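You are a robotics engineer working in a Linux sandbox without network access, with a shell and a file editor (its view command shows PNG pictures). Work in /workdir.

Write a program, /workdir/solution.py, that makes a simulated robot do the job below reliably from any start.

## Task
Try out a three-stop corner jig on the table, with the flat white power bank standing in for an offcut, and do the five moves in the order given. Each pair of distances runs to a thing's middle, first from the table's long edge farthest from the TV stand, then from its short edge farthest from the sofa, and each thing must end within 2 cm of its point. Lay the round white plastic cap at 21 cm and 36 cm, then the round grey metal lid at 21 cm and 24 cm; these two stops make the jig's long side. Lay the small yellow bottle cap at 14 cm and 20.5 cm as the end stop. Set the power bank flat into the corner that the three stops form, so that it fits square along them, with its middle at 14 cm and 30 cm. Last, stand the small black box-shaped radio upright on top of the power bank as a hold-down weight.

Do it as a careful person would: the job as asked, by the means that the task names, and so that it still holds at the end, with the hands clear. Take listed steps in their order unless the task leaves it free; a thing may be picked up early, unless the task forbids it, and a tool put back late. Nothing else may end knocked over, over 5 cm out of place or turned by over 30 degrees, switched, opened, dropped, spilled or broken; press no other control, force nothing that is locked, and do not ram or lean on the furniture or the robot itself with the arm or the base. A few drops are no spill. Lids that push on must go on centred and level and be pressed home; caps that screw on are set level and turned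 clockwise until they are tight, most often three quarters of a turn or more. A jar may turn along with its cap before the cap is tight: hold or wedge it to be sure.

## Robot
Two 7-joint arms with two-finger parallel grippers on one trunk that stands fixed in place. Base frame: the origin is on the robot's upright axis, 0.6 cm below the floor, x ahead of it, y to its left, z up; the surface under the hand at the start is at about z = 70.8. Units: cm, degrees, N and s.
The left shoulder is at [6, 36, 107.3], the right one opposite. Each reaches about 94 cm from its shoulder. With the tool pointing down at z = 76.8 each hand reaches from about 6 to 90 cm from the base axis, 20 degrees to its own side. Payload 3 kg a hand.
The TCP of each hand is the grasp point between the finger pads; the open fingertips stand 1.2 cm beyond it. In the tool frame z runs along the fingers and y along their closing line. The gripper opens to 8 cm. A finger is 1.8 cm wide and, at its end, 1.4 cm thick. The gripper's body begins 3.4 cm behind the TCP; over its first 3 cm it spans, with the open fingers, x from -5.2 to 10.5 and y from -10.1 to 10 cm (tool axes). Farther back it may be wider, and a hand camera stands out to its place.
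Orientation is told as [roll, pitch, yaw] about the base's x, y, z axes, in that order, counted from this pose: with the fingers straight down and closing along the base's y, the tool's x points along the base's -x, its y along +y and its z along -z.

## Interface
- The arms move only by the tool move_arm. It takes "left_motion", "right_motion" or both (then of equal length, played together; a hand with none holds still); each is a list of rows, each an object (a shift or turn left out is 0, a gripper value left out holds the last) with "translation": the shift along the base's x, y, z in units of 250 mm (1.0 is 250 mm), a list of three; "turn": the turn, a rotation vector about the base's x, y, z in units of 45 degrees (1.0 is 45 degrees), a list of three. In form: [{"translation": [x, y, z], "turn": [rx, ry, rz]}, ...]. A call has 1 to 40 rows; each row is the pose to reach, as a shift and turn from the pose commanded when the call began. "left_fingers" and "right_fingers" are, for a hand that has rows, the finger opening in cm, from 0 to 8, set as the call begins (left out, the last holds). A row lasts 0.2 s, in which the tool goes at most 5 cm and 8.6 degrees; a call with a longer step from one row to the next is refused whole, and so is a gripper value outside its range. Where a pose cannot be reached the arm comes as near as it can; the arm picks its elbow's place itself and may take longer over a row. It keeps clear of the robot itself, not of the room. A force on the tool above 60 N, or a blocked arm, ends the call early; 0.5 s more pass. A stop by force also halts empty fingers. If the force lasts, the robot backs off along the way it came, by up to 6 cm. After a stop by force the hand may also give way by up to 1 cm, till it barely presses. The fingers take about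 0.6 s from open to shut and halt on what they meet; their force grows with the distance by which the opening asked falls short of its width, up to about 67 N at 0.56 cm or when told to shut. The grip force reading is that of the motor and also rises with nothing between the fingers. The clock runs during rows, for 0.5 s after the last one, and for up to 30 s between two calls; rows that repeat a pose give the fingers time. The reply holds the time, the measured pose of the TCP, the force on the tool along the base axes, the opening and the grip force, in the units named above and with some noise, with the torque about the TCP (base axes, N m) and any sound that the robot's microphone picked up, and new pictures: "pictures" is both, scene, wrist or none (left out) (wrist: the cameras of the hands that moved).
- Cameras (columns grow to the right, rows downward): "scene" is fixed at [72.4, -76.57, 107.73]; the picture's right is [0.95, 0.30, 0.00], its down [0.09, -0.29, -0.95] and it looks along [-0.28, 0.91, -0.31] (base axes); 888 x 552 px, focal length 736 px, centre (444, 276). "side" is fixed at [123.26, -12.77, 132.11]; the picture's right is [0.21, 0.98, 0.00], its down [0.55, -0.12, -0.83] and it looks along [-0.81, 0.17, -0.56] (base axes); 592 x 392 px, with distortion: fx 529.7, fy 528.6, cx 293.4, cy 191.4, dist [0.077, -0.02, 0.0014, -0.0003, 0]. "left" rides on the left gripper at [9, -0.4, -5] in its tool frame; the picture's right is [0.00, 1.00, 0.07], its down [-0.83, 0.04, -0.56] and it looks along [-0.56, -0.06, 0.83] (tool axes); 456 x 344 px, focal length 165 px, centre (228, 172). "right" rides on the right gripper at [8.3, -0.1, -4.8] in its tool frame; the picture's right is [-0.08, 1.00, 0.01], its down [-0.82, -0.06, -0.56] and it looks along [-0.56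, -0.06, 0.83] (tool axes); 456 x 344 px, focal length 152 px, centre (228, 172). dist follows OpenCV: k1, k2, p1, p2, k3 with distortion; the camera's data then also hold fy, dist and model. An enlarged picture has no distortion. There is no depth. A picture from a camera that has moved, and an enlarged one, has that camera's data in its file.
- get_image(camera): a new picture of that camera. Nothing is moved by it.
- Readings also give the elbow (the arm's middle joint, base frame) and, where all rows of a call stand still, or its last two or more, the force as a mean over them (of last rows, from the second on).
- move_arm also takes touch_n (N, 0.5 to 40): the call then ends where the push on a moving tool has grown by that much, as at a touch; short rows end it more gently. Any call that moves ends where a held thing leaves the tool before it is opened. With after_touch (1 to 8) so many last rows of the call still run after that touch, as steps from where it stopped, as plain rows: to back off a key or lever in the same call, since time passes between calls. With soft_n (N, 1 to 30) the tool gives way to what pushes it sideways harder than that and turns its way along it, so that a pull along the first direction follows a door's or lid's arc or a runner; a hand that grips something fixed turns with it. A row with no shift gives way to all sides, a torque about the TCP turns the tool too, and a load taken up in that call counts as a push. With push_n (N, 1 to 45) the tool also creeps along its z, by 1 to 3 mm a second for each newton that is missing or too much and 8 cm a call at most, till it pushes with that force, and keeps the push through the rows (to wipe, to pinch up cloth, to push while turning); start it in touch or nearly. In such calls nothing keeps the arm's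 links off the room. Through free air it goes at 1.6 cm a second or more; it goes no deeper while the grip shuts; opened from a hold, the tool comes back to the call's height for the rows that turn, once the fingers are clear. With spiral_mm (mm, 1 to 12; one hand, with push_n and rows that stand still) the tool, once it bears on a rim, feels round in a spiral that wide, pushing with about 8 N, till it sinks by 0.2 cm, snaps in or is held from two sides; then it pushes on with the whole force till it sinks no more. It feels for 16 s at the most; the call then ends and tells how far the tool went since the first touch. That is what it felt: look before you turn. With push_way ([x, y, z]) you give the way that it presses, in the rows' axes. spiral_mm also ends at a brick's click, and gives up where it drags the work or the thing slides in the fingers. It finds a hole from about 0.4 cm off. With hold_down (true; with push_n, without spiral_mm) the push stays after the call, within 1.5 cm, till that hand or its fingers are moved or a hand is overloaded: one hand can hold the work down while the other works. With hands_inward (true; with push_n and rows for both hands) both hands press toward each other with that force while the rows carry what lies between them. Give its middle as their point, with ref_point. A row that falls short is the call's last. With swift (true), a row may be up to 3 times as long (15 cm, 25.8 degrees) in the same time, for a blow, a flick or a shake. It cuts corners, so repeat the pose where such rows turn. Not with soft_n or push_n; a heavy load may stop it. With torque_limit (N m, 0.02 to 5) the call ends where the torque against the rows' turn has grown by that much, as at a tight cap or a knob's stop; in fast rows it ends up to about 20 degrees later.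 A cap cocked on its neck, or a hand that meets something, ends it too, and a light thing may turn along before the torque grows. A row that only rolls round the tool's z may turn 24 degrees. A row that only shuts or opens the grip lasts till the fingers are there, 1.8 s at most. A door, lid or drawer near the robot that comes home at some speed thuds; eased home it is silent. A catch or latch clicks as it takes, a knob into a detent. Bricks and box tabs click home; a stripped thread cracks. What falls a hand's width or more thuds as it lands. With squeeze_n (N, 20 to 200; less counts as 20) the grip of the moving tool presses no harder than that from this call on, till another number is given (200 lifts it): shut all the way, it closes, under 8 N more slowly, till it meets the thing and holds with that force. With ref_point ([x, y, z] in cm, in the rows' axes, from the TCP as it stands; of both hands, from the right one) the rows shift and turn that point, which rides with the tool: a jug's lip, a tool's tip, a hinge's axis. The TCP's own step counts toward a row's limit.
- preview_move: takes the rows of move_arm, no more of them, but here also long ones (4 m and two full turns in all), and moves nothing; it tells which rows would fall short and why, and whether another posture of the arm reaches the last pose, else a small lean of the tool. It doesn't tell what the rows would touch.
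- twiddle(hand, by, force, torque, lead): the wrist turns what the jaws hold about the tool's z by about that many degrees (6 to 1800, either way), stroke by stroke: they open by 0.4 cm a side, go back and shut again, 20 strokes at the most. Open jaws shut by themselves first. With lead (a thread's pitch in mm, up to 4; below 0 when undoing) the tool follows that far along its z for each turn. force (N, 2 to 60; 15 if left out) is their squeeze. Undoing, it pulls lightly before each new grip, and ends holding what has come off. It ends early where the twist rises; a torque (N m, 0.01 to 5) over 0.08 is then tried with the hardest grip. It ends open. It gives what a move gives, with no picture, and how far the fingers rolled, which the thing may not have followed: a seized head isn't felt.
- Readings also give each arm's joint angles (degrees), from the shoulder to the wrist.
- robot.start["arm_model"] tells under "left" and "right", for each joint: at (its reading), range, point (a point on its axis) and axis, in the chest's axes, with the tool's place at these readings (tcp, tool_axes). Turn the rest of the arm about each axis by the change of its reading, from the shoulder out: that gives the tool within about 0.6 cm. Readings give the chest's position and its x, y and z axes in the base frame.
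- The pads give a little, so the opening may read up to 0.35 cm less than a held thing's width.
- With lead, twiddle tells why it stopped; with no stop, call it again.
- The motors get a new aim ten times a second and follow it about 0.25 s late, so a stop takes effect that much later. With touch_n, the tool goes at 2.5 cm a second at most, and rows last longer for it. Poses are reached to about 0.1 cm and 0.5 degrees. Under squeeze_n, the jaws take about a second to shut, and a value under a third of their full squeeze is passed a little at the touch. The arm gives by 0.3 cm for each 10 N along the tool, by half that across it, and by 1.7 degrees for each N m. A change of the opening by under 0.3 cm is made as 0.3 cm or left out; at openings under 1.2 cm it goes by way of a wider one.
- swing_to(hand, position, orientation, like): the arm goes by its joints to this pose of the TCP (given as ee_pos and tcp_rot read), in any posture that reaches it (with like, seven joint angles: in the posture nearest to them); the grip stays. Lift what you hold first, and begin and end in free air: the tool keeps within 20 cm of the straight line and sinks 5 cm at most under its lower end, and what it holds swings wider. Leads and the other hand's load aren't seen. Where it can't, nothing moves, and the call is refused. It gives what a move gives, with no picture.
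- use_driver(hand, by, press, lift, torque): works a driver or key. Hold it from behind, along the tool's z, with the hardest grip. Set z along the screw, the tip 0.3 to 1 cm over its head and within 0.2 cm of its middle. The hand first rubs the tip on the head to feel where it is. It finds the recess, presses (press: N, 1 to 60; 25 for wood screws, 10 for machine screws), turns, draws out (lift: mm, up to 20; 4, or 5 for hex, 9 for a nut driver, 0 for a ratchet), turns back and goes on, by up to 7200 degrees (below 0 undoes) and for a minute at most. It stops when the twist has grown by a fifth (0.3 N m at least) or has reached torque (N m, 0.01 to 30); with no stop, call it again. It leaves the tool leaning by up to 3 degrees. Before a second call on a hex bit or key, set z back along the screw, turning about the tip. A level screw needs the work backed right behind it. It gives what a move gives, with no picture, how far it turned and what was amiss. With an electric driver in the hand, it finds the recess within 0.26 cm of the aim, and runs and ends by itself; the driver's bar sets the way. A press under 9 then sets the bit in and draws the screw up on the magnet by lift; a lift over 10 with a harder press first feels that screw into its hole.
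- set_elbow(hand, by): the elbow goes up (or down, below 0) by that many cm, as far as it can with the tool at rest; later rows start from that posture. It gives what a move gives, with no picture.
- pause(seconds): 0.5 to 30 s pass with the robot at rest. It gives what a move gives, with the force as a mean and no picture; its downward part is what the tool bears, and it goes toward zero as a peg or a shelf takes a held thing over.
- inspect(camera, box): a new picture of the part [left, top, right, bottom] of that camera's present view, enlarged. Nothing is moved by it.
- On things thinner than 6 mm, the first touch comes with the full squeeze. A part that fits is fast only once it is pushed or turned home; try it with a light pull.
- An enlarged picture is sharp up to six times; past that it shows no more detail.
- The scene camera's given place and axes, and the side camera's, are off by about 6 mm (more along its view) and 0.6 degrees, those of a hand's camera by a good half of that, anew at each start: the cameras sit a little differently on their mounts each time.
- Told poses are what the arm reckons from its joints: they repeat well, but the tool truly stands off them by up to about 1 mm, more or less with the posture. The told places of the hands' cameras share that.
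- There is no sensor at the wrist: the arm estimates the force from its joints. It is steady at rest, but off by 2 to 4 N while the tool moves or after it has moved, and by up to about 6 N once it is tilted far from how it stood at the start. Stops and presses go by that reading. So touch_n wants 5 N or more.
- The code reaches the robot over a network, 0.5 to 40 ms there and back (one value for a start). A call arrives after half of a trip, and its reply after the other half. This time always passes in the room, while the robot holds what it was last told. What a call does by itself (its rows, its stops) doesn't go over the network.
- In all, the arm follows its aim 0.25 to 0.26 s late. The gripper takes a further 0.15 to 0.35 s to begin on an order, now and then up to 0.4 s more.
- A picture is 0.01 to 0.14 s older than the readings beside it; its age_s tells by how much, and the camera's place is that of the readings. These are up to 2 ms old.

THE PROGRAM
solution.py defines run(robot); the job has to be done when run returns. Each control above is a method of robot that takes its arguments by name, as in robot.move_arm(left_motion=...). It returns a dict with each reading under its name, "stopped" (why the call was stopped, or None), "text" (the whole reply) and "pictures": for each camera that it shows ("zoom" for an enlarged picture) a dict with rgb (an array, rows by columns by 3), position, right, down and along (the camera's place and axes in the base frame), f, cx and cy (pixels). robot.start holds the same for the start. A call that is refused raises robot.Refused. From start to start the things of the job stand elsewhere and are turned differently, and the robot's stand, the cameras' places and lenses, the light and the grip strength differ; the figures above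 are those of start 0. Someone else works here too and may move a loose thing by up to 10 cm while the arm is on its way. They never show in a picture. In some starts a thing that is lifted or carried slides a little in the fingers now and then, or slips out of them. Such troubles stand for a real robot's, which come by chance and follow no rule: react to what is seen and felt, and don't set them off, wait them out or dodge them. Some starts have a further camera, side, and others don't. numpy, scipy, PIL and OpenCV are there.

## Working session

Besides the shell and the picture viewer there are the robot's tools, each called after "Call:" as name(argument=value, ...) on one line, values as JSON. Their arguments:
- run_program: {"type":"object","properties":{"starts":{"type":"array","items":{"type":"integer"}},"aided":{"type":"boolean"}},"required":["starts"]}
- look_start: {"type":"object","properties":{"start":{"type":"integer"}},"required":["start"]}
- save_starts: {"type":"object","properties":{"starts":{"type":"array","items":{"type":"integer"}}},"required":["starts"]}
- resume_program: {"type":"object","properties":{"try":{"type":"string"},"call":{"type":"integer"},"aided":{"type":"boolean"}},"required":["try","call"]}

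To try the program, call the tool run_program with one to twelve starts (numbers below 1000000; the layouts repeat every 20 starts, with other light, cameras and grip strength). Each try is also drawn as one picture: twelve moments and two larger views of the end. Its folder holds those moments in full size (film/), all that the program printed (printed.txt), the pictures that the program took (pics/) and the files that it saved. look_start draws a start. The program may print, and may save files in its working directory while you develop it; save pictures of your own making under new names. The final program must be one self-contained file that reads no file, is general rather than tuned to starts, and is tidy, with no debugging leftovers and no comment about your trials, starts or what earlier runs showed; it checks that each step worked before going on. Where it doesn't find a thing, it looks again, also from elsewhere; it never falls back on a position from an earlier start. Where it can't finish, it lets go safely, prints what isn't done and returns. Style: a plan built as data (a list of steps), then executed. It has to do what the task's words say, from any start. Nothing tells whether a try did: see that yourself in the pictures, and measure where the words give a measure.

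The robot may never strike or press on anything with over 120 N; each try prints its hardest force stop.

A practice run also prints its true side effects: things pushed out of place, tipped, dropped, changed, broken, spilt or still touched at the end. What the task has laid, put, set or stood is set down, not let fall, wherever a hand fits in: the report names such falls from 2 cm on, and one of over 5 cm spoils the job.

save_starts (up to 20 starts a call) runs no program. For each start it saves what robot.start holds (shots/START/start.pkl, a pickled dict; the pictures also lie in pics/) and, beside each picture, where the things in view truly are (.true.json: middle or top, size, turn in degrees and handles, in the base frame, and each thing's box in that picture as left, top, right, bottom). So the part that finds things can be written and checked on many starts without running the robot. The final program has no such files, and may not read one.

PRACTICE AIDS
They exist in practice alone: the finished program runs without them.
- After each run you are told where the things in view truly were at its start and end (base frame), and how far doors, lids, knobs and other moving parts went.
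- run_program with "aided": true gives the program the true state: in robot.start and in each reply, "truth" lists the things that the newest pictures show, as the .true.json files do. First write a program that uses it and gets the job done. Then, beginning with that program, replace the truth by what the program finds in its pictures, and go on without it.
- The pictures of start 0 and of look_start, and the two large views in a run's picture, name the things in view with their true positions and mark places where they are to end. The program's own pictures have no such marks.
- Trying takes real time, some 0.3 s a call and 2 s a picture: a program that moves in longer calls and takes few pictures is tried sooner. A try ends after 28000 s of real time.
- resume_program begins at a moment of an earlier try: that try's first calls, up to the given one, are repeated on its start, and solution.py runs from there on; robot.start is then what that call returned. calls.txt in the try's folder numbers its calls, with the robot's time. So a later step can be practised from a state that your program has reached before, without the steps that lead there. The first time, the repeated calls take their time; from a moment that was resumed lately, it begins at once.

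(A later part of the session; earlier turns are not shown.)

```bash
cd /workdir && cat mk.sh && wc -l src/*.py && cat src/a_head.py src/b_see.py
```

```text
#!/bin/bash
cd /workdir; cat src/a_head.py src/b_see.py src/c_move.py src/d_job.py > solution.py
[ "$1" = final ] || cat src/z_debug.py $1 >> solution.py
python3 -c "import solution"
  150 src/a_head.py
  295 src/b_see.py
  183 src/c_move.py
  327 src/d_job.py
   72 src/z_debug.py
 1027 total
"""Lay out a three-stop corner jig, set a power bank into it and weigh it down with a radio.

Lengths are in cm and angles in degrees. Places are in the robot's base frame, but for
"marks": distances from the table's near long edge and from its right-hand short edge.
"""
from dataclasses import dataclass, replace
from itertools import product

import cv2
import numpy as np
from scipy import ndimage, optimize
from scipy.spatial.transform import Rotation


# ---------------------------------------------------------------- the job

@dataclass(frozen=True)
class Shape:
    """An upright prism with rounded corners (seen from above) and bevelled rims."""
    name: str
    length: float
    width: float
    height: float
    corner: float
    bevel: float
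    tint: str

    @property
    def is_round(self):
        return self.length == self.width

    def grown(self, by):
        return replace(self, length=self.length + 2 * by, width=self.width + 2 * by,
                       corner=self.corner + by)


WHITE_CAP = Shape("white cap", 6.2, 6.2, 3.0, 3.1, 0.1, "pale")
GREY_LID = Shape("grey lid", 6.2, 6.2, 1.4, 3.1, 0.1, "pale")
YELLOW_CAP = Shape("yellow cap", 4.0, 4.0, 1.5, 2.0, 0.15, "yellow")
POWER_BANK = Shape("power bank", 14.0, 6.8, 1.6, 0.7, 0.4, "pale")
RADIO = Shape("radio", 10.0, 5.0, 11.0, 1.0, 1.0, "dark")
GLASS = Shape("glass", 7.8, 7.8, 8.5, 3.9, 0.0, "clear")


@dataclass(frozen=True)
class Step:
    """Put a thing at its marks, lengthwise along the table, or else on top of another thing."""
    shape: Shape
    marks: tuple = None
    on: Shape = None


PLAN = [
    Step(WHITE_CAP, marks=(21.0, 36.0)),
    Step(GREY_LID, marks=(21.0, 24.0)),
    Step(YELLOW_CAP, marks=(14.0, 20.5)),
    Step(POWER_BANK, marks=(14.0, 30.0)),
    Step(RADIO, on=POWER_BANK),
]


class Trouble(Exception):
    """Something did not go as planned; the message says what."""


# ---------------------------------------------------------------- geometry

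def turned(xy, angle):
    c, s = np.cos(np.radians(angle)), np.sin(np.radians(angle))
    return np.asarray(xy, float) @ np.array([[c, s], [-s, c]])


def wrapped(angle, period=360.0):
    return (angle + period / 2) % period - period / 2


def at_height(xy, z):
    xy = np.asarray(xy, float)
    return np.concatenate([xy, np.full(xy.shape[:-1] + (1,), z)], axis=-1)


@dataclass(frozen=True, eq=False)
class Thing:
    """A shape with its middle at xy, its foot at height z and its length along yaw."""
    shape: Shape
    xy: np.ndarray
    z: float
    yaw: float = 0.0

    @property
    def top(self):
        return self.z + self.shape.height

    def ring(self, inset=0.0):
        """The outline as seen from above."""
        s = self.shape
        angles = np.radians(np.add.outer([0, 90, 180, 270], np.linspace(0.1, 89.9, 10)).ravel())
        out = np.stack([np.cos(angles), np.sin(angles)], axis=1)
        core = np.array([s.length, s.width]) / 2 - s.corner
        return self.xy + turned(np.sign(out) * core + out * (s.corner - inset), self.yaw)

    def skin(self):
        """Points whose convex hull is the thing."""
        bevel, rings = self.shape.bevel, []
        for angle in np.radians([0, 30, 60, 90]):
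            ring, rise = self.ring(bevel * (1 - np.cos(angle))), bevel * (1 - np.sin(angle))
            rings += [at_height(ring, self.z + rise), at_height(ring, self.top - rise)]
        return np.concatenate(rings)

    def distance(self, xy):
        """Level distance of points from the outline; below zero inside."""
        s = self.shape
        core = np.array([s.length, s.width]) / 2 - s.corner
        q = np.abs(turned(xy - self.xy, -self.yaw)) - core
        return np.linalg.norm(np.maximum(q, 0), axis=-1) + np.minimum(q.max(axis=-1), 0) - s.corner


@dataclass(frozen=True, eq=False)
class Table:
    """The corner that marks are measured from, the top's height and the short edge's heading."""
    xy: np.ndarray
    z: float
    yaw: float

    def place(self, marks):
        return self.xy + turned(marks, self.yaw)

    def marks(self, xy):
        return turned(xy - self.xy, -self.yaw)


def grid(low, high, cell):
    """Points of a level grid, indexed by x and then y."""
    axes = [np.arange(a, b, cell) for a, b in zip(low, high)]
    return np.stack(np.meshgrid(*axes, indexing="ij"), axis=-1)


def resampled(polygon, count, *attached):
    """Evenly spaced points round a polygon, their normals, and attached values at them."""
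    closed = [np.concatenate([a, a[:1]]) for a in (polygon, *attached)]
    sides = np.diff(closed[0], axis=0)
    lengths = np.linalg.norm(sides, axis=1) + 1e-9
    run = np.concatenate([[0], np.cumsum(lengths)])
    at = (np.arange(count) + 0.5) * run[-1] / count
    i = np.searchsorted(run, at) - 1
    share = ((at - run[i]) / lengths[i])[:, None]
    points, *values = [a[i] * (1 - share) + a[i + 1] * share for a in closed]
    return (points, turned(sides[i] / lengths[i, None], -90), *values)


# ---------------------------------------------------------------- seeing

CELL = 0.25                                 # side of a cell of the level search maps
WORK_AREA = ((-1.0, 0.0), (45.0, 124.0))    # marks between which things are looked for
ROOM_CELLS = grid((20, -68), (96, 78), CELL)
SEEN = 0.42                                 # outline match from which a thing counts as seen
MOUNT_PLAY = np.array([0.5, 0.5, 1.0, 0.5, 0.5, 0.5])   # usual error of a camera's place and axes


class View:
    """A hand camera's picture. `mount` corrects the camera's told place and axes."""

    def __init__(self, picture, tcp, tool_axes, opening, mount):
        rgb = picture["rgb"]
        self.f, self.centre = picture["f"], np.array([picture["cx"], picture["cy"]]) - 0.5
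        self.position, self.mount = np.array(picture["position"]), mount
        self.axes = np.array([picture[key] for key in ("right", "down", "along")])
        self.rgb = rgb.astype(np.float32)
        self.log = np.log(self.rgb + 10)
        self.clear = np.zeros(rgb.shape[:2], np.float32)
        self.clear[2:-2, 2:-2] = 1
        parts = [product((-3.2, 3.2), (-10.5, 10.5), (-3.2, -5.0))]
        for side in (-1, 1):
            finger = [(x, y, z) for x in (-1.5, 1.5) for y, z in
                      ((-0.6, 1.8), (2.0, 1.8), (-0.6, -3.4), (3.4, -3.4))]
            parts.append([(x, side * (opening / 2 + y), z) for x, y, z in finger])
        for part in parts:
            pixels = self.project(tcp + np.array(list(part)) @ tool_axes.T)
            cv2.fillConvexPoly(self.clear, cv2.convexHull(pixels.round().astype(np.int32)), 0)

    def project(self, points):
        q = (points - self.position) @ self.axes.T - self.mount[:3]
        q = q @ Rotation.from_rotvec(self.mount[3:], degrees=True).as_matrix()
        return self.f * q[..., :2] / np.maximum(q[..., 2:], 0.05) + self.centre

    def flat(self, cells, z):
        """Log colours of a level grid at height z, and which cells the picture shows."""
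        pixels = self.project(at_height(cells, z))
        return sample(self.log, pixels), self.shows(pixels)

    def shows(self, pixels):
        """Which pixels are in the picture and not covered by the hand."""
        u, v = np.moveaxis(pixels.round().astype(int), -1, 0)
        return self.clear[v.clip(0, len(self.clear) - 1), u.clip(0, len(self.clear.T) - 1)] > 0

    def silhouette(self, thing):
        """The thing's outline in the picture, and the points of its skin that make it."""
        skin = thing.skin()
        pixels = self.project(skin)
        hull = cv2.convexHull(pixels.astype(np.float32), returnPoints=False).ravel()
        return pixels[hull], skin[hull]

    def table_colour(self, table):
        colours, shown = self.flat(table.place(grid((2, 2), (26, 120), 1.0)), table.z)
        return np.median(colours[shown] if shown.any() else self.log.reshape(-1, 3), axis=0)


def sample(image, pixels):
    return cv2.remap(image, pixels.astype(np.float32), None, cv2.INTER_LINEAR,
                     borderMode=cv2.BORDER_REPLICATE)


def slopes(image, blur):
    """Smoothed gradients along an image's first and second axis."""
    smooth = cv2.GaussianBlur(image, (0, 0), blur)
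    return cv2.Sobel(smooth, -1, 0, 1) / 8, cv2.Sobel(smooth, -1, 1, 0) / 8


def pooled(views, cells, z, measure):
    """Mean over the views of a measure of the level plane at z; steep views count for more."""
    total, weights = 0.0, 0.0
    for view in views:
        colours, shown = view.flat(cells, z)
        rays = at_height(cells, z) - view.position
        weight = ndimage.binary_erosion(shown, iterations=2, border_value=1)
        weight = (weight * rays[..., 2] ** 2 / (rays ** 2).sum(axis=-1))[..., None]
        total, weights = total + weight * measure(view, colours), weights + weight
    return (total / (weights + 0.02 * len(views))).astype(np.float32)


def edge_field(colours):
    """Strength of edges (0 to 1) times cosine and sine of twice their heading, and alone."""
    gx, gy = (g / CELL for g in slopes(colours, 0.8))
    xx, yy, xy = (g.mean(axis=-1) for g in (gx * gx, gy * gy, gx * gy))
    return np.stack([xx - yy, 2 * xy, xx + yy], axis=-1) / (xx + yy + 0.15 ** 2)[..., None]


def tint_field(tint, colours):
    """How well (0 to 1) log colours, taken against the table's, match a tint."""
    red, green, blue = np.moveaxis(colours, -1, 0)
    if tint == "yellow":
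        return np.clip((np.minimum(red, green + 0.15) - np.maximum(blue, -0.8) - 0.3) / 0.3, 0, 1)
    grey = np.clip((0.5 - np.ptp(colours, axis=-1)) / 0.2, 0, 1)
    if tint == "dark":
        return grey * np.clip((-0.2 - green) / 0.4, 0, 1)
    return grey * np.clip((green + 1.0) / 0.3, 0, 1)


def open_cells(cells, table, others, margin):
    """Which cells lie in the work area and clear of other things."""
    marks = table.marks(cells)
    free = ((marks > WORK_AREA[0]) & (marks < WORK_AREA[1])).all(axis=-1)
    for other in others:
        free &= other.distance(cells) > margin
    return free


def search(shape, views, table, z, cells, allowed):
    """The likeliest place of a shape whose foot is at height z, by its top's edges and tint."""
    def measure(view, colours):
        tint = tint_field(shape.tint, colours - view.table_colour(table))
        return np.dstack([edge_field(colours), tint])

    field = cv2.split(pooled(views, cells, z + shape.height - shape.bevel / 2, measure))
    half = int(np.hypot(shape.length, shape.width) / 2 / CELL) + 3
    patch = (grid((0, 0), (2 * half + 1,) * 2, 1) - half) * CELL
    best, best_score = None, -np.inf
    for yaw in [0] if shape.is_round else range(-90, 90, 4):
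        model = Thing(shape, np.zeros(2), z, yaw)
        depth = model.distance(patch)
        nx, ny = np.gradient(depth, CELL)
        rim, inner = np.exp(-(depth / 0.2) ** 2), depth < -0.9
        rim, inner = rim / rim.sum(), inner / inner.sum()
        kernels = rim * (nx * nx - ny * ny), rim * 2 * nx * ny, inner, inner
        cosine, sine, rough, tint = (cv2.filter2D(f, -1, k, borderType=cv2.BORDER_CONSTANT)
                                     for f, k in zip(field, kernels))
        plain = {"pale": -0.7 * rough, "clear": 0.0}.get(shape.tint, 0.3)
        score = np.where(allowed, (cosine + sine + plain) * tint, -1)
        if score.max() > best_score:
            best_score = score.max()
            best = replace(model, xy=cells.reshape(-1, 2)[score.argmax()])
    return best, float(best_score)


def align(subject, outlines, reach, swing, swell):
    """Shift and turn a thing or the table so that its outlines lie on edges in the pictures.

    Each outline is a view, points in space and the outline's normals in the picture. The
    search spans `reach` cm, `swing` degrees and `swell` pixels of the outline's size.
    Gives the moved subject and how well (0 to 1) it then matches.
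    """
    span, fine = 14, 4
    offsets = np.arange(-span * fine, span * fine + 1) / fine
    profiles, rates = [], []
    for view, points, normals in outlines:
        pixels = view.project(points)
        shown = view.shows(pixels)
        if shown.sum() < 25:
            continue
        points, pixels, normals = points[shown], pixels[shown], normals[shown]
        lines = pixels[:, None] + offsets[:, None] * normals[:, None]
        gv, gu = (sample(g, lines) for g in slopes(view.log, 0.7))
        nu, nv = normals.T[..., None, None]
        across = np.linalg.norm(gu * nu + gv * nv, axis=-1)
        edge = np.maximum(across - 0.7 * np.linalg.norm(gu * nv - gv * nu, axis=-1), 0)
        profiles.append(edge / (ndimage.maximum_filter1d(edge, 8 * fine, axis=1) + 0.02))
        moves = (1, 0, 0), (0, 1, 0), np.radians(at_height(turned(points[:, :2] - subject.xy, 90), 0))
        rate = [((view.project(points + 0.01 * np.array(m)) - pixels) * normals).sum(axis=1) / 0.01
                for m in moves]
        rates.append(np.array(rate + [np.ones(len(points))]))
    if not profiles:
        return subject, 0.0
    profiles, rates = np.concatenate(profiles), np.concatenate(rates, axis=1)
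    change, spans = np.zeros(4), np.array([reach, reach, swing, swell], float)
    for counts in ((15, 15, 7, 3), (7, 7, 7, 3), (5, 5, 5, 3)):
        axes = [np.linspace(-s, s, n) if s else [0.0] for s, n in zip(spans, counts)]
        trials = change + np.array(list(product(*axes)))
        columns = np.clip(np.rint((trials @ rates + span) * fine).astype(int), 0, len(offsets) - 1)
        scores = profiles[np.arange(len(profiles)), columns].mean(axis=1)
        change, spans = trials[scores.argmax()], spans * 1.5 / np.array(counts)
    return replace(subject, xy=subject.xy + change[:2], yaw=subject.yaw + change[2]), scores.max()


def refine(thing, views, others=()):
    """Fit a thing's silhouette to the pictures, leaving out what taller things hide."""
    for reach, swing in ((0.8, 4.0), (0.2, 1.0)):
        outlines = []
        for view in views:
            pixels, skin = view.silhouette(thing)
            pixels, normals, points = resampled(pixels, 90, skin)
            hidden = np.zeros_like(view.clear)
            for other in others:
                if other.top > thing.top + 3:
                    cv2.fillConvexPoly(hidden, view.silhouette(other)[0].round().astype(np.int32), 1)
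            shown = sample(hidden, pixels[None])[0] == 0
            outlines.append((view, points[shown], normals[shown]))
        thing, match = align(thing, outlines, reach, 0 if thing.shape.is_round else swing, 0.8)
    return thing, match


def find_table(views, z):
    """The table's near right corner: two straight dark-to-pale edges at a right angle."""
    def brightening(view, colours):
        g = np.dstack(slopes(colours[..., 2], 0.8))
        return g * np.abs(g) / ((g ** 2).sum(axis=-1, keepdims=True) + 0.08 ** 2)

    low, cell = np.array([10.0, -90.0]), 0.5
    field = pooled(views, grid(low, (100, 60), cell), z, brightening)
    marks = grid((15, -85), (95, 45), cell)
    found = []
    for yaw in np.arange(-20, 20.1, 0.5):
        along = turned(sample(field, (turned(marks, yaw) - low)[..., ::-1] / cell), -yaw)
        long_edge = along[:90, 90:, 0].mean(axis=1)
        i = long_edge.argmax()
        short_edge = along[i + 6:i + 50, :120, 1].mean(axis=0)
        j = short_edge.argmax()
        found.append((3 * long_edge[i] + short_edge[j], Table(turned(marks[i, j], yaw), z, yaw)))
    table = max(found, key=lambda pair: pair[0])[1]
    edges = np.array([(0, b) for b in np.arange(3.0, 100)] + [(a, 0) for a in np.arange(3, 27, 0.4)])
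    points = at_height(table.place(edges), z)
    ahead = at_height(table.place(edges * 1.001), z)
    outlines = []
    for view in views:
        sides = view.project(ahead) - view.project(points)
        outlines.append((view, points, turned(sides / np.linalg.norm(sides, axis=1)[:, None], 90)))
    return align(table, outlines, 0.8, 0.6, 0)


def yellow_spot(view, cap):
    """The middle of the yellow blob where the cap should show, if it is whole in the picture."""
    outline = view.silhouette(cap)[0]
    middle, area = centroid(outline)
    if not view.shows(middle + 1.4 * (outline - middle)).all():
        return None
    window = middle + grid((-1, -1), (1, 1), 0.01) * 1.5 * np.sqrt(area)
    red, green, blue = np.moveaxis(sample(view.rgb, window), -1, 0)
    yellow = (red + green - 2 * blue) / (red + green + 20)
    blobs, count = ndimage.label(yellow > np.percentile(yellow, [40, 94]).mean())
    if not count:
        return None
    blob = blobs == 1 + np.bincount(blobs.ravel())[1:].argmax()
    return window[blob].mean(axis=0) if 0.7 < 9 * blob.mean() < 1.3 else None


def centroid(polygon):
    m = cv2.moments(polygon.astype(np.float32))
    return np.array([m["m10"], m["m01"]]) / max(m["m00"], 1e-6), m["m00"]


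def fit_mount(views, cap):
    """Set one camera's mount so that its views agree on the yellow cap; tell whether they do."""
    def misses(guess):
        mount[:] = guess[:6]
        moved = replace(cap, xy=guess[6:])
        return np.array([centroid(view.silhouette(moved)[0])[0] - spot for view, spot in spots])

    def residuals(guess):
        return np.concatenate([misses(guess).ravel() / 0.3, guess[:6] / MOUNT_PLAY])

    mount = views[0].mount
    spots = [(view, spot) for view in views if (spot := yellow_spot(view, cap)) is not None]
    while len(spots) >= 5:
        fit = optimize.least_squares(residuals, np.concatenate([np.zeros(6), cap.xy]),
                                     jac=lambda x: optimize.approx_fprime(x, residuals, 0.01))
        errors = np.linalg.norm(misses(fit.x), axis=1)
        if errors.max() < 0.6 and (np.abs(mount) < 3 * MOUNT_PLAY).all():
            return True
        del spots[errors.argmax()]
    mount[:] = 0
    return False


class Clutter:
    """The low, coloured things on the table (sponge, cloth, trays) as one obstacle."""

    def __init__(self, views, table, things):
        def coloured(view, colours):
            return np.ptp(colours - view.table_colour(table), axis=-1, keepdims=True) > 0.28

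        taken = pooled(views, ROOM_CELLS, table.z + 2, coloured)[..., 0] > 0.55
        taken &= (table.marks(ROOM_CELLS) > 3).all(axis=-1) & open_cells(ROOM_CELLS, table, things, 1)
        self.taken = ndimage.binary_opening(taken, iterations=2)
        outside, inside = (ndimage.distance_transform_edt(m) for m in (~self.taken, self.taken))
        self.gaps, self.top = (outside - inside) * CELL, table.z + 3.3

    def distance(self, xy):
        index = np.moveaxis((xy - ROOM_CELLS[0, 0]) / CELL, -1, 0)
        return ndimage.map_coordinates(self.gaps, index, order=1, mode="nearest")


def find_glasses(views, table, clutter, things):
    """The drinking glasses that stand among the clutter, found by their rims."""
    depth = table.marks(ROOM_CELLS)[..., 0]
    front = np.percentile(depth[clutter.taken], 15) if clutter.taken.any() else 0
    allowed = open_cells(ROOM_CELLS, table, [clutter, *things], 2.5) & (depth > front)
    glasses = []
    while len(glasses) < 4:
        glass, score = search(GLASS, views, table, table.z, ROOM_CELLS, allowed)
        if score < 0.12:
            break
        glasses.append(glass)
        allowed &= glass.distance(ROOM_CELLS) > 3
    return glasses
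```

```bash
cd /workdir && cat src/c_move.py src/d_job.py src/z_debug.py
```

```text
# ---------------------------------------------------------------- moving

FINGERTIP = 1.2         # from the TCP to the fingertips
FULL_OPENING = 8.0
REACH = (27.0, 77.5)    # level distance from the shoulder at which a hand can point down
TRAVEL = 17.0           # height over the table at which an empty hand clears everything


class Arm:
    """One arm. A pose is (x, y, z, yaw, pitch); at yaw 0 the camera is on the robot's side."""

    def __init__(self, robot, side):
        self.robot, self.side, self.reply = robot, side, robot.start
        self.sign = 1 if side == "left" else -1
        self.shoulder = np.array([6.0, 36.0 * self.sign])
        self.mount = np.zeros(6)
        self.calibrated = False

    def reading(self, name):
        return np.array(self.reply[f"{self.side}_{name}"])

    @property
    def rotation(self):
        return Rotation.from_euler("xyz", self.reading("tcp_rot"), degrees=True)

    @property
    def pose(self):
        position, (_, pitch, yaw) = self.reading("ee_pos"), self.reading("tcp_rot")
        return self.pose_at(position[:2], position[2], yaw, pitch)

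    def easy_yaw(self, xy):
        """The yaw at which the last joint is in the middle of its range."""
        dx, dy = xy - self.shoulder
        return np.degrees(np.arctan2(dy, dx)) - 45 * self.sign

    def pose_at(self, xy, z, yaw, pitch=0.0):
        easy = self.easy_yaw(xy)
        return np.array([*xy, z, easy + wrapped(yaw - easy), pitch])

    def reaches(self, xy, spare=0.0):
        return REACH[0] + spare <= np.linalg.norm(xy - self.shoulder) <= REACH[1] - spare

    def nearest(self, xy):
        """The point nearest to xy over which the hand can hover with ease."""
        out = np.linalg.norm(xy - self.shoulder)
        return self.shoulder + (xy - self.shoulder) * np.clip(out, REACH[0] + 5, REACH[1]) / out

    def move(self, *poses, step=4.5, turn=8.0, fingers=None, **options):
        """Go through poses, by `step` cm and `turn` degrees a row. Gives why it stopped, or None."""
        path = [self.pose]
        for pose in poses:
            change = pose - path[-1]
            count = max(np.linalg.norm(change[:3]) / step, np.linalg.norm(change[3:]) / turn)
            path += list(np.linspace(path[-1], pose, int(count) + 2)[1:])
        path, per_call = path[1:] + path[-1:], min(40, int(170 / turn))
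        for first in range(0, len(path), per_call):
            rows = [self.row(pose) for pose in path[first:first + per_call]]
            if stopped := self.play(rows, fingers, **options):
                return stopped
        return None

    def row(self, pose):
        turn = Rotation.from_euler("xyz", [0, pose[4], pose[3]], degrees=True) * self.rotation.inv()
        return {"translation": ((pose[:3] - self.reading("ee_pos")) / 25).tolist(),
                "turn": (turn.as_rotvec(degrees=True) / 45).tolist()}

    def play(self, rows, fingers, **options):
        if fingers is not None:
            options[f"{self.side}_fingers"] = float(np.clip(fingers, 0, FULL_OPENING))
        self.reply = self.robot.move_arm(**{f"{self.side}_motion": rows}, **options)
        return self.reply["stopped"]

    def go(self, *poses, **options):
        """Move where nothing should be in the way."""
        if stopped := self.move(*poses, **options):
            raise Trouble(stopped)

    def at_height(self, z):
        pose = self.pose
        pose[2], pose[4] = z, 0
        return pose

    def rise(self, z):
        """Go straight up to z, unless the hand is there already."""
        if self.pose[2] < z - 0.5:
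            self.move(self.at_height(z), step=3)

    def feel_down(self, pose):
        """Creep down to a pose; tell whether the hand met something on the way."""
        return self.move(pose, step=0.25, touch_n=6) is not None

    def grip(self, opening, **options):
        """Set the fingers, wait for them and give the opening they came to."""
        self.play([{"translation": [0, 0, 0]}] * 5, opening, **options)
        return float(self.reading("grip_width"))

    def look(self):
        picture = self.robot.get_image(camera=self.side)["pictures"][self.side]
        return View(picture, self.reading("ee_pos"), self.rotation.as_matrix() * [-1, 1, -1],
                    self.reading("grip_width"), self.mount)


def hand_underside(opening):
    """Points on the fingers, body, housing, camera and wrist, from the TCP at yaw 0."""
    def slab(x, y, z):
        axes = [np.linspace(a, b, int(abs(b - a) / 1.6) + 2) for a, b in (x, y)]
        return at_height(list(product(*axes)), z)

    parts = [slab((-2.8, 2.8), (-10.2, 10.2), 3.4), slab((3.7, 5.2), (-1.9, 1.9), 3.4),
             slab((-11.3, -4.0), (-2.2, 2.2), 3.4),
             at_height([turned((9.0, 0), angle) for angle in range(0, 360, 15)], 10.5)]
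    for side in (-1, 1):
        inner = side * opening / 2
        parts += [slab((-0.9, 0.9), (inner, inner + side * 1.4), -FINGERTIP),
                  slab((-1.0, 1.0), (inner + side * 1.4, inner + side * 2.6), 2.0)]
    return np.concatenate(parts)


def posed(points, pose):
    """Points given from the TCP at yaw 0, with the hand at a pose."""
    return np.column_stack([turned(points[:, :2], pose[3]), points[:, 2]]) + pose[:3]


def clearance(points, obstacles):
    """The least level gap from points to what stands as high as they are, and that obstacle."""
    gaps = [(o.distance(points[points[:, 2] < o.top, :2]).min(initial=99), o) for o in obstacles]
    return min(gaps, key=lambda pair: pair[0], default=(99, None))


def grasp_height(thing):
    return max(thing.z + FINGERTIP + 0.2, thing.top - 2.4)


def best_grasp(arm, thing, obstacles, near_yaw=None, not_at=()):
    """The pose and opening with the most room for an arm to hold a thing where it stands."""
    easy = arm.easy_yaw(thing.xy)
    liked = easy + 30 * arm.sign if near_yaw is None else near_yaw
    yaws = np.arange(0, 360, 7.5) if thing.shape.is_round else thing.yaw + np.array([0, 180])
    options = []
    for yaw, play in product(yaws, (0.45,) if not_at else (0.55, 1.1, 1.8)):
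        pose = arm.pose_at(thing.xy, grasp_height(thing), yaw)
        opening = min(thing.shape.width + play, FULL_OPENING)
        if abs(pose[3] - easy) < 145:
            room = clearance(posed(hand_underside(opening), pose), obstacles)[0]
            merit = min(room, 0.5) + 0.5 * min(room, 2.5) + 0.4 * play - abs(pose[3] - liked) / 300
            merit -= sum(abs(pose[3] - failed) < 25 for failed in not_at)
            options.append((merit, pose, opening))
    return max(options, key=lambda option: option[0])[1:]


def carry_route(points, start, end, obstacles, table):
    """Poses that take the hand and its load from above `start` to above `end`.

    The load stays low and over the table: of many ways round, the one that has to rise least
    is taken, and it rises only where something stands in the way.
    """
    def route(corners):
        runs = np.concatenate([[0], np.cumsum(np.linalg.norm(np.diff(corners, axis=0) * scale, axis=1))])
        at = np.linspace(0, runs[-1], int(runs[-1] / 1.5) + 2)
        poses = np.column_stack([np.interp(at, runs, column) for column in np.transpose(corners)])
        swept = np.array([posed(points, pose)[:, :2] for pose in poses])
        heights = np.full(len(poses), lowest)
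        for obstacle, margin in zip(obstacles, margins):
            needed = np.where(obstacle.distance(swept) < margin, obstacle.top + 0.9 - points[:, 2], 0)
            heights = np.maximum(heights, needed.max(axis=1))
        poses[:, 2] = ndimage.maximum_filter1d(heights, 3)
        overhang = np.maximum(6 - table.marks(poses[:, :2])[:, 0], 0)
        rises = poses[:, 2] - lowest
        return runs[-1] + 25 * rises.max() + 0.5 * rises.sum() + overhang.sum(), poses

    scale, lowest = np.array([1, 1, 0, 0.2, 0]), max(start[2], end[2] - 0.5) + 1.4
    margins = [np.clip(min(clearance(posed(points, pose), [obstacle])[0] for pose in (start, end)) - 0.2,
                       0.2, 1.5) for obstacle in obstacles]
    first, last = table.marks(start[:2])[1], table.marks(end[:2])[1]
    routes = [route([start, end])]
    for lane, lead, yaw in product(range(5, 26, 4), (-0.15, 0, 0.3), np.linspace(start[3], end[3], 3)):
        for tail in (0.6, 1.0):
            vias = [(*table.place((lane, first + share * (last - first))), 0, turn, 0)
                    for share, turn in ((lead, (start[3] + yaw) / 2), (tail, yaw))]
            routes.append(route([start, *vias, end]))
    return min(routes, key=lambda pair: pair[0])[1]


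# ---------------------------------------------------------------- working

TABLE_GUESS = 70.5      # rough height of the top, until it has been touched
SURVEY_POSES = [(60, 12, 20), (40, 10, 0), (38, 38, 0), (58, 42, 20)]   # x, y to the arm's side, pitch
SURVEY_HEIGHT = 102.0
# Views of the yellow cap for calibration: yaw from the easiest, the TCP's offset, its height.
MOUNT_POSES = [(70, (2, 0), 17), (70, (-8, 10), 28), (0, (2, -9), 17), (0, (-7, 0), 17),
               (0, (-3, 10), 20), (-70, (0, -10), 28), (-70, (2, 0), 17)]
ATTEMPTS = 6


class Job:
    """What is known about the table and the things on it, and the ways to change that."""

    def __init__(self, robot):
        self.arms = [Arm(robot, "right"), Arm(robot, "left")]
        self.troubles = (Trouble, robot.Refused)
        self.table = None
        self.things = {}
        self.scenery = []
        self.failed_yaws = []

    # -- looking

    def others(self, shape):
        return [thing for thing in self.things.values() if thing.shape != shape]

    def obstacles(self, shape):
        return self.others(shape) + self.scenery

    def survey_views(self, offset=0.0):
        views = []
        for arm in self.arms:
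            for x, y, pitch in SURVEY_POSES:
                xy = np.array([x + offset, (y - 2 * offset) * arm.sign])
                self.travel(arm, arm.pose_at(xy, SURVEY_HEIGHT - 1.5 * abs(offset), 0, pitch))
                views.append(arm.look())
        return views

    def find(self, shape, views, others):
        """Where views show a thing, if they do: at its last place or wherever it matches better."""
        allowed = open_cells(ROOM_CELLS, self.table, others, 0.5)
        guess, score = search(shape, views, self.table, self.table.z, ROOM_CELLS, allowed)
        guesses = [guess] if score > 0.25 else []
        if shape in self.things:
            guesses.append(self.things[shape])
        fits = [refine(guess, views, others) for guess in guesses]
        thing, match = max(fits, key=lambda fit: fit[1], default=(None, 0))
        return thing if match > SEEN else None

    def take_stock(self, views):
        found = {}
        for shape in (RADIO, YELLOW_CAP, POWER_BANK, WHITE_CAP, GREY_LID):
            if thing := self.find(shape, views, list(found.values())):
                found[shape] = thing
        self.things = found
        clutter = Clutter(views, self.table, found.values())
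        self.scenery = [clutter, *find_glasses(views, self.table, clutter, found.values())]

    def survey(self, *wanted):
        """Look the table over, again from other places while a wanted thing is missing."""
        for offset in (0, 4, -4):
            self.take_stock(self.survey_views(offset))
            missing = [shape.name for shape in wanted if shape not in self.things]
            if not missing:
                return
        raise Trouble(f"can't find the {' and the '.join(missing)}")

    def prepare(self):
        """Find the table and the things, touch the top for its height and true up the cameras."""
        views = self.survey_views()
        self.table = find_table(views, TABLE_GUESS)[0]
        self.take_stock(views)
        self.table = replace(self.table, z=self.touch_table(self.arms[0]))
        self.things = {shape: replace(thing, z=self.table.z) for shape, thing in self.things.items()}
        for arm in self.arms:
            self.calibrate(arm)
        views = self.survey_views()
        self.table, match = find_table(views, self.table.z)
        if match < SEEN:
            raise Trouble("can't find the table's edges")
        self.take_stock(views)

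    def touch_table(self, arm):
        spots = self.table.place(grid((10, 12), (20, 45), 3).reshape(-1, 2))
        poses = [arm.pose_at(xy, self.table.z + FINGERTIP, self.table.yaw) for xy in spots]
        hand = hand_underside(FULL_OPENING)
        pose = max(poses, key=lambda p: min(clearance(posed(hand, p), self.obstacles(None))[0], 6) + p[1] / 50)
        self.travel(arm, pose + (0, 0, TRAVEL, 0, 0), fingers=FULL_OPENING)
        arm.go(pose + (0, 0, 4, 0, 0))
        heights = [np.inf]
        while len(heights) < 5 and arm.feel_down(pose - (0, 0, 3.5, 0, 0)):
            heights.append(arm.pose[2] - FINGERTIP)
            arm.go(arm.at_height(arm.pose[2] + 0.8))
            if abs(heights[-1] - heights[-2]) < 0.15:
                return min(heights[-2:])
        raise Trouble("can't feel the table's top")

    def calibrate(self, arm):
        for _ in range(3):
            if YELLOW_CAP not in self.things:
                self.survey(YELLOW_CAP)
            cap, views = self.things[YELLOW_CAP], []
            for turn, (ahead, aside), height in MOUNT_POSES:
                yaw = arm.easy_yaw(cap.xy) + turn * arm.sign
                xy = arm.nearest(cap.xy + turned((ahead, aside * arm.sign), yaw))
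                self.travel(arm, arm.pose_at(xy, self.table.z + height, yaw))
                views.append(arm.look())
            if fit_mount(views, cap):
                return
            del self.things[YELLOW_CAP]
        raise Trouble(f"the {arm.side} camera's views of the yellow cap don't agree")

    def confirm(self, arm, thing):
        """Look for a thing near where it is thought to be, from where the hand is."""
        views = [arm.look()]
        cells = grid(thing.xy - 12, thing.xy + 12, CELL)
        near = np.linalg.norm(cells - thing.xy, axis=-1) < 3
        guess, score = search(thing.shape, views, self.table, thing.z, cells, near)
        seen, match = refine(guess, views, self.others(thing.shape))
        if score < 0.25 or match < SEEN:
            raise Trouble(f"the {thing.shape.name} isn't where it was thought to be")
        self.things[thing.shape] = seen
        return seen

    # -- moving

    def park(self, arm):
        pose = arm.pose_at(np.array([33.0, 52.0 * arm.sign]), SURVEY_HEIGHT, 0)
        if np.abs(arm.pose - pose).max() > 2:
            arm.rise(self.travel_height)
            arm.go(pose)

    @property
    def travel_height(self):
        return (self.table.z if self.table else TABLE_GUESS) + TRAVEL

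    def travel(self, arm, pose, **options):
        """Take an empty hand to a pose above everything, with the other arm out of the way."""
        self.park(next(other for other in self.arms if other is not arm))
        arm.rise(self.travel_height)
        arm.go(pose, **options)

    def hover_height(self, thing):
        return max(self.travel_height, thing.top + 10)

    def approach(self, arm, shape):
        """Bring the open hand over a thing until a fresh look finds it right below."""
        for _ in range(3):
            thing = self.things[shape]
            pose, opening = best_grasp(arm, thing, self.obstacles(shape), not_at=self.failed_yaws)
            over = arm.pose_at(arm.nearest(thing.xy), self.hover_height(thing), pose[3])
            self.travel(arm, over, fingers=opening)
            seen = self.confirm(arm, thing)
            twist = wrapped(seen.yaw - thing.yaw, 180)
            if np.linalg.norm(seen.xy - thing.xy) < 0.6 and abs(twist) < 5:
                return arm.pose_at(seen.xy, pose[2], pose[3] + twist)
        raise Trouble(f"the {shape.name} doesn't stay in one place")

    def pick(self, arm, shape):
        pose = self.approach(arm, shape)
        above = pose.copy()
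        above[2] = arm.pose[2]
        close = pose.copy()
        close[2] = self.things[shape].top + FINGERTIP + 0.8
        arm.go(above)
        if arm.move(close, step=0.5, touch_n=8) or arm.move(pose, step=0.3, touch_n=8):
            if arm.pose[2] > pose[2] + 0.3:
                self.failed_yaws.append(pose[3])
                raise Trouble(f"the hand met something on its way down to the {shape.name}")
        if np.linalg.norm(arm.pose[:3] - pose[:3]) > 0.6:
            raise Trouble(f"the {arm.side} hand doesn't get to the {shape.name}")
        width = arm.grip(0, squeeze_n=20 if shape.is_round else 45)
        if abs(width - shape.width) > 0.8:
            raise Trouble(f"the fingers shut to {width:.1f} cm on the {shape.name}")
        return pose

    def set_down(self, arm, pose):
        """Lower what the hand holds until it rests on something at about the pose's height."""
        for _ in range(2):
            if arm.feel_down(pose - (0, 0, 0.8, 0, 0)) and arm.pose[2] < pose[2] + 0.9:
                return
        raise Trouble("the load doesn't come to rest at the height it should")

    def slide(self, arm, thing):
        """How far the middle of a held thing that rests on the table is from the TCP."""
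        views, pose = [arm.look()], arm.pose
        along = turned((1, 0), pose[3])
        held, match = max((refine(replace(thing, xy=pose[:2] + shift * along), views)
                           for shift in np.arange(-2.4, 2.5, 0.4)), key=lambda fit: fit[1])
        return along * ((held.xy - pose[:2]) @ along) * (match > SEEN)

    def let_go(self, arm):
        arm.grip(arm.reading("grip_width") + 1.2)

    def carry(self, arm, goal):
        """Move a thing to its goal with one arm, and look where it has ended up."""
        shape = goal.shape
        start = self.pick(arm, shape)
        thing, obstacles = self.things[shape], self.obstacles(shape)
        end = best_grasp(arm, goal, obstacles, near_yaw=start[3])[0]
        rim = resampled(replace(thing, xy=np.zeros(2), yaw=0).ring(), 24)[0]
        load = at_height(np.concatenate([rim, rim[::3] / 2]), thing.z - start[2])
        points = np.concatenate([hand_underside(shape.width), load])
        shifts = [np.array([*turned(xy, self.table.yaw), 0, 0, 0])
                  for xy in product((0, -1.5, 1.5), (0, -2, 2))]
        landing = end + max(shifts, key=lambda shift: min(
            clearance(posed(load, end + shift), obstacles)[0], 1.3) * (goal.z < self.table.z + 0.5))
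        arm.go(*carry_route(points, start, landing, obstacles, self.table), step=2, turn=8)
        self.set_down(arm, landing)
        if (landing != end).any():
            end = arm.pose_at(goal.xy - self.slide(arm, goal), arm.pose[2], end[3])
            arm.go(arm.at_height(end[2] + 0.4), end + (0, 0, 0.4, 0, 0), step=0.5)
            self.set_down(arm, end)
        self.let_go(arm)
        arm.rise(self.hover_height(goal))
        self.confirm(arm, goal)

    # -- deciding

    def goal(self, step):
        if step.on is None:
            return Thing(step.shape, self.table.place(step.marks), self.table.z, self.table.yaw + 90)
        base = self.things[step.on]
        return Thing(step.shape, base.xy, base.top, base.yaw)

    def is_done(self, step, within):
        if any(shape not in self.things for shape in (step.shape, step.on) if shape):
            return False
        thing, goal = self.things[step.shape], self.goal(step)
        square = step.shape.is_round or abs(wrapped(thing.yaw - goal.yaw, 180)) < 5 * within
        return square and np.linalg.norm(thing.xy - goal.xy) < within

    def free_spot(self, shape, arms):
        """A roomy place for a thing that the given arms all reach, away from the jig."""
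        jig = [self.goal(step) for step in PLAN if step.marks]
        thing, hand = self.things[shape], hand_underside(FULL_OPENING)
        spots = [Thing(shape, xy, self.table.z, self.table.yaw + 90)
                 for xy in self.table.place(grid((8, 8), (23, 112), 2).reshape(-1, 2))
                 if all(arm.reaches(xy, spare=5) for arm in arms)]

        def merit(spot):
            points = np.concatenate([posed(hand, [*spot.xy, spot.z, spot.yaw + turn]) for turn in (0, 180)])
            room = clearance(at_height(points[:, :2], spot.z), self.obstacles(shape) + jig)[0]
            return min(room, 8) - 0.05 * np.linalg.norm(spot.xy - thing.xy)

        if not spots:
            raise Trouble(f"there is no place within reach to put the {shape.name} down")
        return max(spots, key=merit)

    def in_the_way(self, arm, thing):
        """The other thing of the job, if any, that leaves no room for this one or for the hand."""
        pose, opening = best_grasp(arm, thing, self.obstacles(thing.shape))
        body = at_height(resampled(thing.ring(inset=0.6), 40)[0], thing.z + 0.5)
        room, other = clearance(np.concatenate([posed(hand_underside(opening), pose), body]),
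                                self.others(thing.shape))
        return other if room < 0.4 else None

    def arm_for(self, *things):
        """The arm that reaches all the things best, if one does."""
        able = [arm for arm in self.arms if all(arm.reaches(thing.xy) for thing in things)]
        return min(able, default=None, key=lambda arm: max(
            abs(np.linalg.norm(thing.xy - arm.shoulder) - np.mean(REACH)) for thing in things))

    def advance(self, step):
        """Make the next move toward a step's goal: clear the way, pass the thing on, or place it."""
        thing, goal = self.things[step.shape], self.goal(step)
        through = self.arm_for(thing, goal)
        taker, placer = through or self.arm_for(thing), through or self.arm_for(goal)
        if not taker or not placer:
            raise Trouble(f"the {step.shape.name} or its place is out of reach")
        blocker = self.in_the_way(taker, thing) or self.in_the_way(placer, goal)
        if blocker and (arm := self.arm_for(blocker)):
            self.carry(arm, self.free_spot(blocker.shape, [arm]))
        else:
            self.carry(taker, goal if through else self.free_spot(step.shape, self.arms))

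    def recover(self):
        """Put down whatever a hand holds, open the fingers and lift both hands clear."""
        for arm in self.arms:
            if arm.pose[2] < self.travel_height - 1:
                if arm.reading("gripper_force") > 8 and arm.reading("grip_width") > 1:
                    arm.feel_down(arm.at_height(self.table.z + FINGERTIP))
                    self.let_go(arm)
                arm.rise(self.travel_height)
                arm.grip(FULL_OPENING)

    def execute(self, step):
        """Work at a step until it is seen to be done."""
        needed = [shape for shape in (step.shape, step.on) if shape]
        problem, stale = "it doesn't stay where it is put", not set(needed) <= set(self.things)
        for _ in range(ATTEMPTS):
            try:
                if stale:
                    self.survey(*needed)
                if not self.is_done(step, within=0.7):
                    self.advance(step)
                if self.is_done(step, within=0.7):
                    self.failed_yaws = []
                    return
                stale = False
            except self.troubles as trouble:
                print(f"{step.shape.name}: {trouble}")
                problem, stale = trouble, True
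                self.recover()
        raise Trouble(f"{step.shape.name}: {problem}")


def run(robot):
    job, pending = Job(robot), list(PLAN)
    try:
        job.prepare()
        for _ in range(3):
            while pending:
                job.execute(pending[0])
                pending.pop(0)
            job.survey(*(step.shape for step in PLAN))
            pending = [step for step in PLAN if not job.is_done(step, within=1.4)]
            if not pending:
                break
    except job.troubles as trouble:
        print(f"Stopped: {trouble}")
        job.recover()
    for arm in job.arms:
        job.park(arm)
    if pending:
        print("Not done: placing the " + ", the ".join(step.shape.name for step in pending))


import pickle as _pk, time as _tm, traceback as _tb
np.set_printoptions(precision=2, suppress=True, linewidth=200)
_LOG=[]; _V=[]; _T={}; _S={'t':0,'n':0}
def _f(x):
    if isinstance(x,Thing): return f"<{x.shape.name} {x.xy} z{x.z:.2f} y{x.yaw:.1f}>"
    if isinstance(x,Table): return f"<table {x.xy} z{x.z:.2f} y{x.yaw:.2f}>"
    if isinstance(x,(Shape,)): return x.name
    if isinstance(x,Step): return x.shape.name
    if isinstance(x,Arm): return x.side
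    if isinstance(x,View): return f"v{x.n}"
    if isinstance(x,Job): return ''
    if isinstance(x,np.ndarray): return str(x) if x.size<9 else f"a{x.shape}"
    if isinstance(x,(list,tuple)): return '('+' '.join(_f(a) for a in (x if len(x)<9 else [x[0],'..',x[-1]]))+')'
    if isinstance(x,(float,np.floating)): return f"{x:.2f}"
    return str(x)[:200]
def _log(*a): _LOG.append(f"{_S['t']:.0f}s #{_S['n']} "+' '.join(map(str,a)))
def _wrap(owner,name,nargs=3,pre=False):
    fn=owner[name] if isinstance(owner,dict) else getattr(owner,name)
    def w(*a,**k):
        if pre: _log('>>',name,_f(a[:nargs]))
        r=fn(*a,**k)
        if not pre: _log(name,_f(a[:nargs]),'->',_f(r))
        return r
    if isinstance(owner,dict): owner[name]=w
    else: setattr(owner,name,w)
for _n,_k in (('search',2),('refine',0),('find_table',1),('fit_mount',2),('best_grasp',2)): _wrap(globals(),_n,_k)
for _n in ('execute','carry','survey','recover'): _wrap(Job,_n,3,True)
_wrap(Job,'touch_table')
_route=carry_route
def carry_route(*a):
    r=_route(*a); _log('route',len(r),'max lift',round(r[:,2].max()-a[1][2],1),a[4].marks(r[::8,:2]).round().astype(int).tolist()); return r
_look=Arm.look
def _l(self,*a,**k):
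    v=_look(self,*a,**k); v.n=len(_V)
    _V.append(dict(hand=self.side,pic=_S['pic'],pos=self.reading('ee_pos'),rot=self.reading('tcp_rot'),width=self.reading('grip_width'),truth=dict(_T),mount=self.mount,tag='',call=_S['n'])); return v
Arm.look=_l
_mv=Arm.move
def _m(self,*p,**k):
    r=_mv(self,*p,**k); _log('  move',self.side,p[-1],k,'err',(self.pose-p[-1]),'F',self.reading('ft_force'),'w',self.reading('grip_width'),self.reading('gripper_force'),(r or '')[:110]); return r
Arm.move=_m
_wrap(Arm,'grip')
class _R:
    def __init__(s,r): s._r=r; s.start=r.start; s.Refused=r.Refused
    def __getattr__(s,n):
        fn=getattr(s._r,n)
        def w(**k):
            o=fn(**k); _S['n']+=1; _S['t']=o.get('time',_S['t'])
            for p in o.get('pictures',{}).values(): _S['pic']=p
            for l in o['text'].split('\n'):
                if 'sound' in l or 'heard' in l: _log('SOUND',l)
            for t in o.get('truth',[]):
                m=t['name']
                if m=='lid': m='white' if max(t['size'])>5 else 'yellow'
                if m in('white','yellow','small tin lid','power bank','small radio') and (m not in _T or np.abs(np.subtract(_T[m]['centre'],t['centre'])).max()>0.15 or t['tilt']!=_T[m]['tilt']): _log('   TRUE',m,t['centre'],t['yaw'],t['tilt'])
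                _T[m]=t
            return o
        return w
_run=run; _print=print; _init=Job.__init__
def _i(self,r): _init(self,r); _S['job']=self
Job.__init__=_i
def print(*a): _log('PRINT',*a); _print(*[str(x)[:150] for x in a])
def run(robot):
    t0=_tm.process_time()
    try: _run(_R(robot))
    except Exception: _log(_tb.format_exc()); _print(_tb.format_exc()[-600:])
    j=_S['job']
    _log('END',_f(j.table),[a.mount for a in j.arms],[(s.name,j.table.marks(t.xy)) for s,t in j.things.items()],'cpu',round(_tm.process_time()-t0))
    open('log.txt','w').write('\n'.join(_LOG)+'\n')
    for v in _V: v['pic']={k:x for k,x in v['pic'].items() if k!='rgb'}
    _pk.dump(_V,open('views.pkl','wb'))
```

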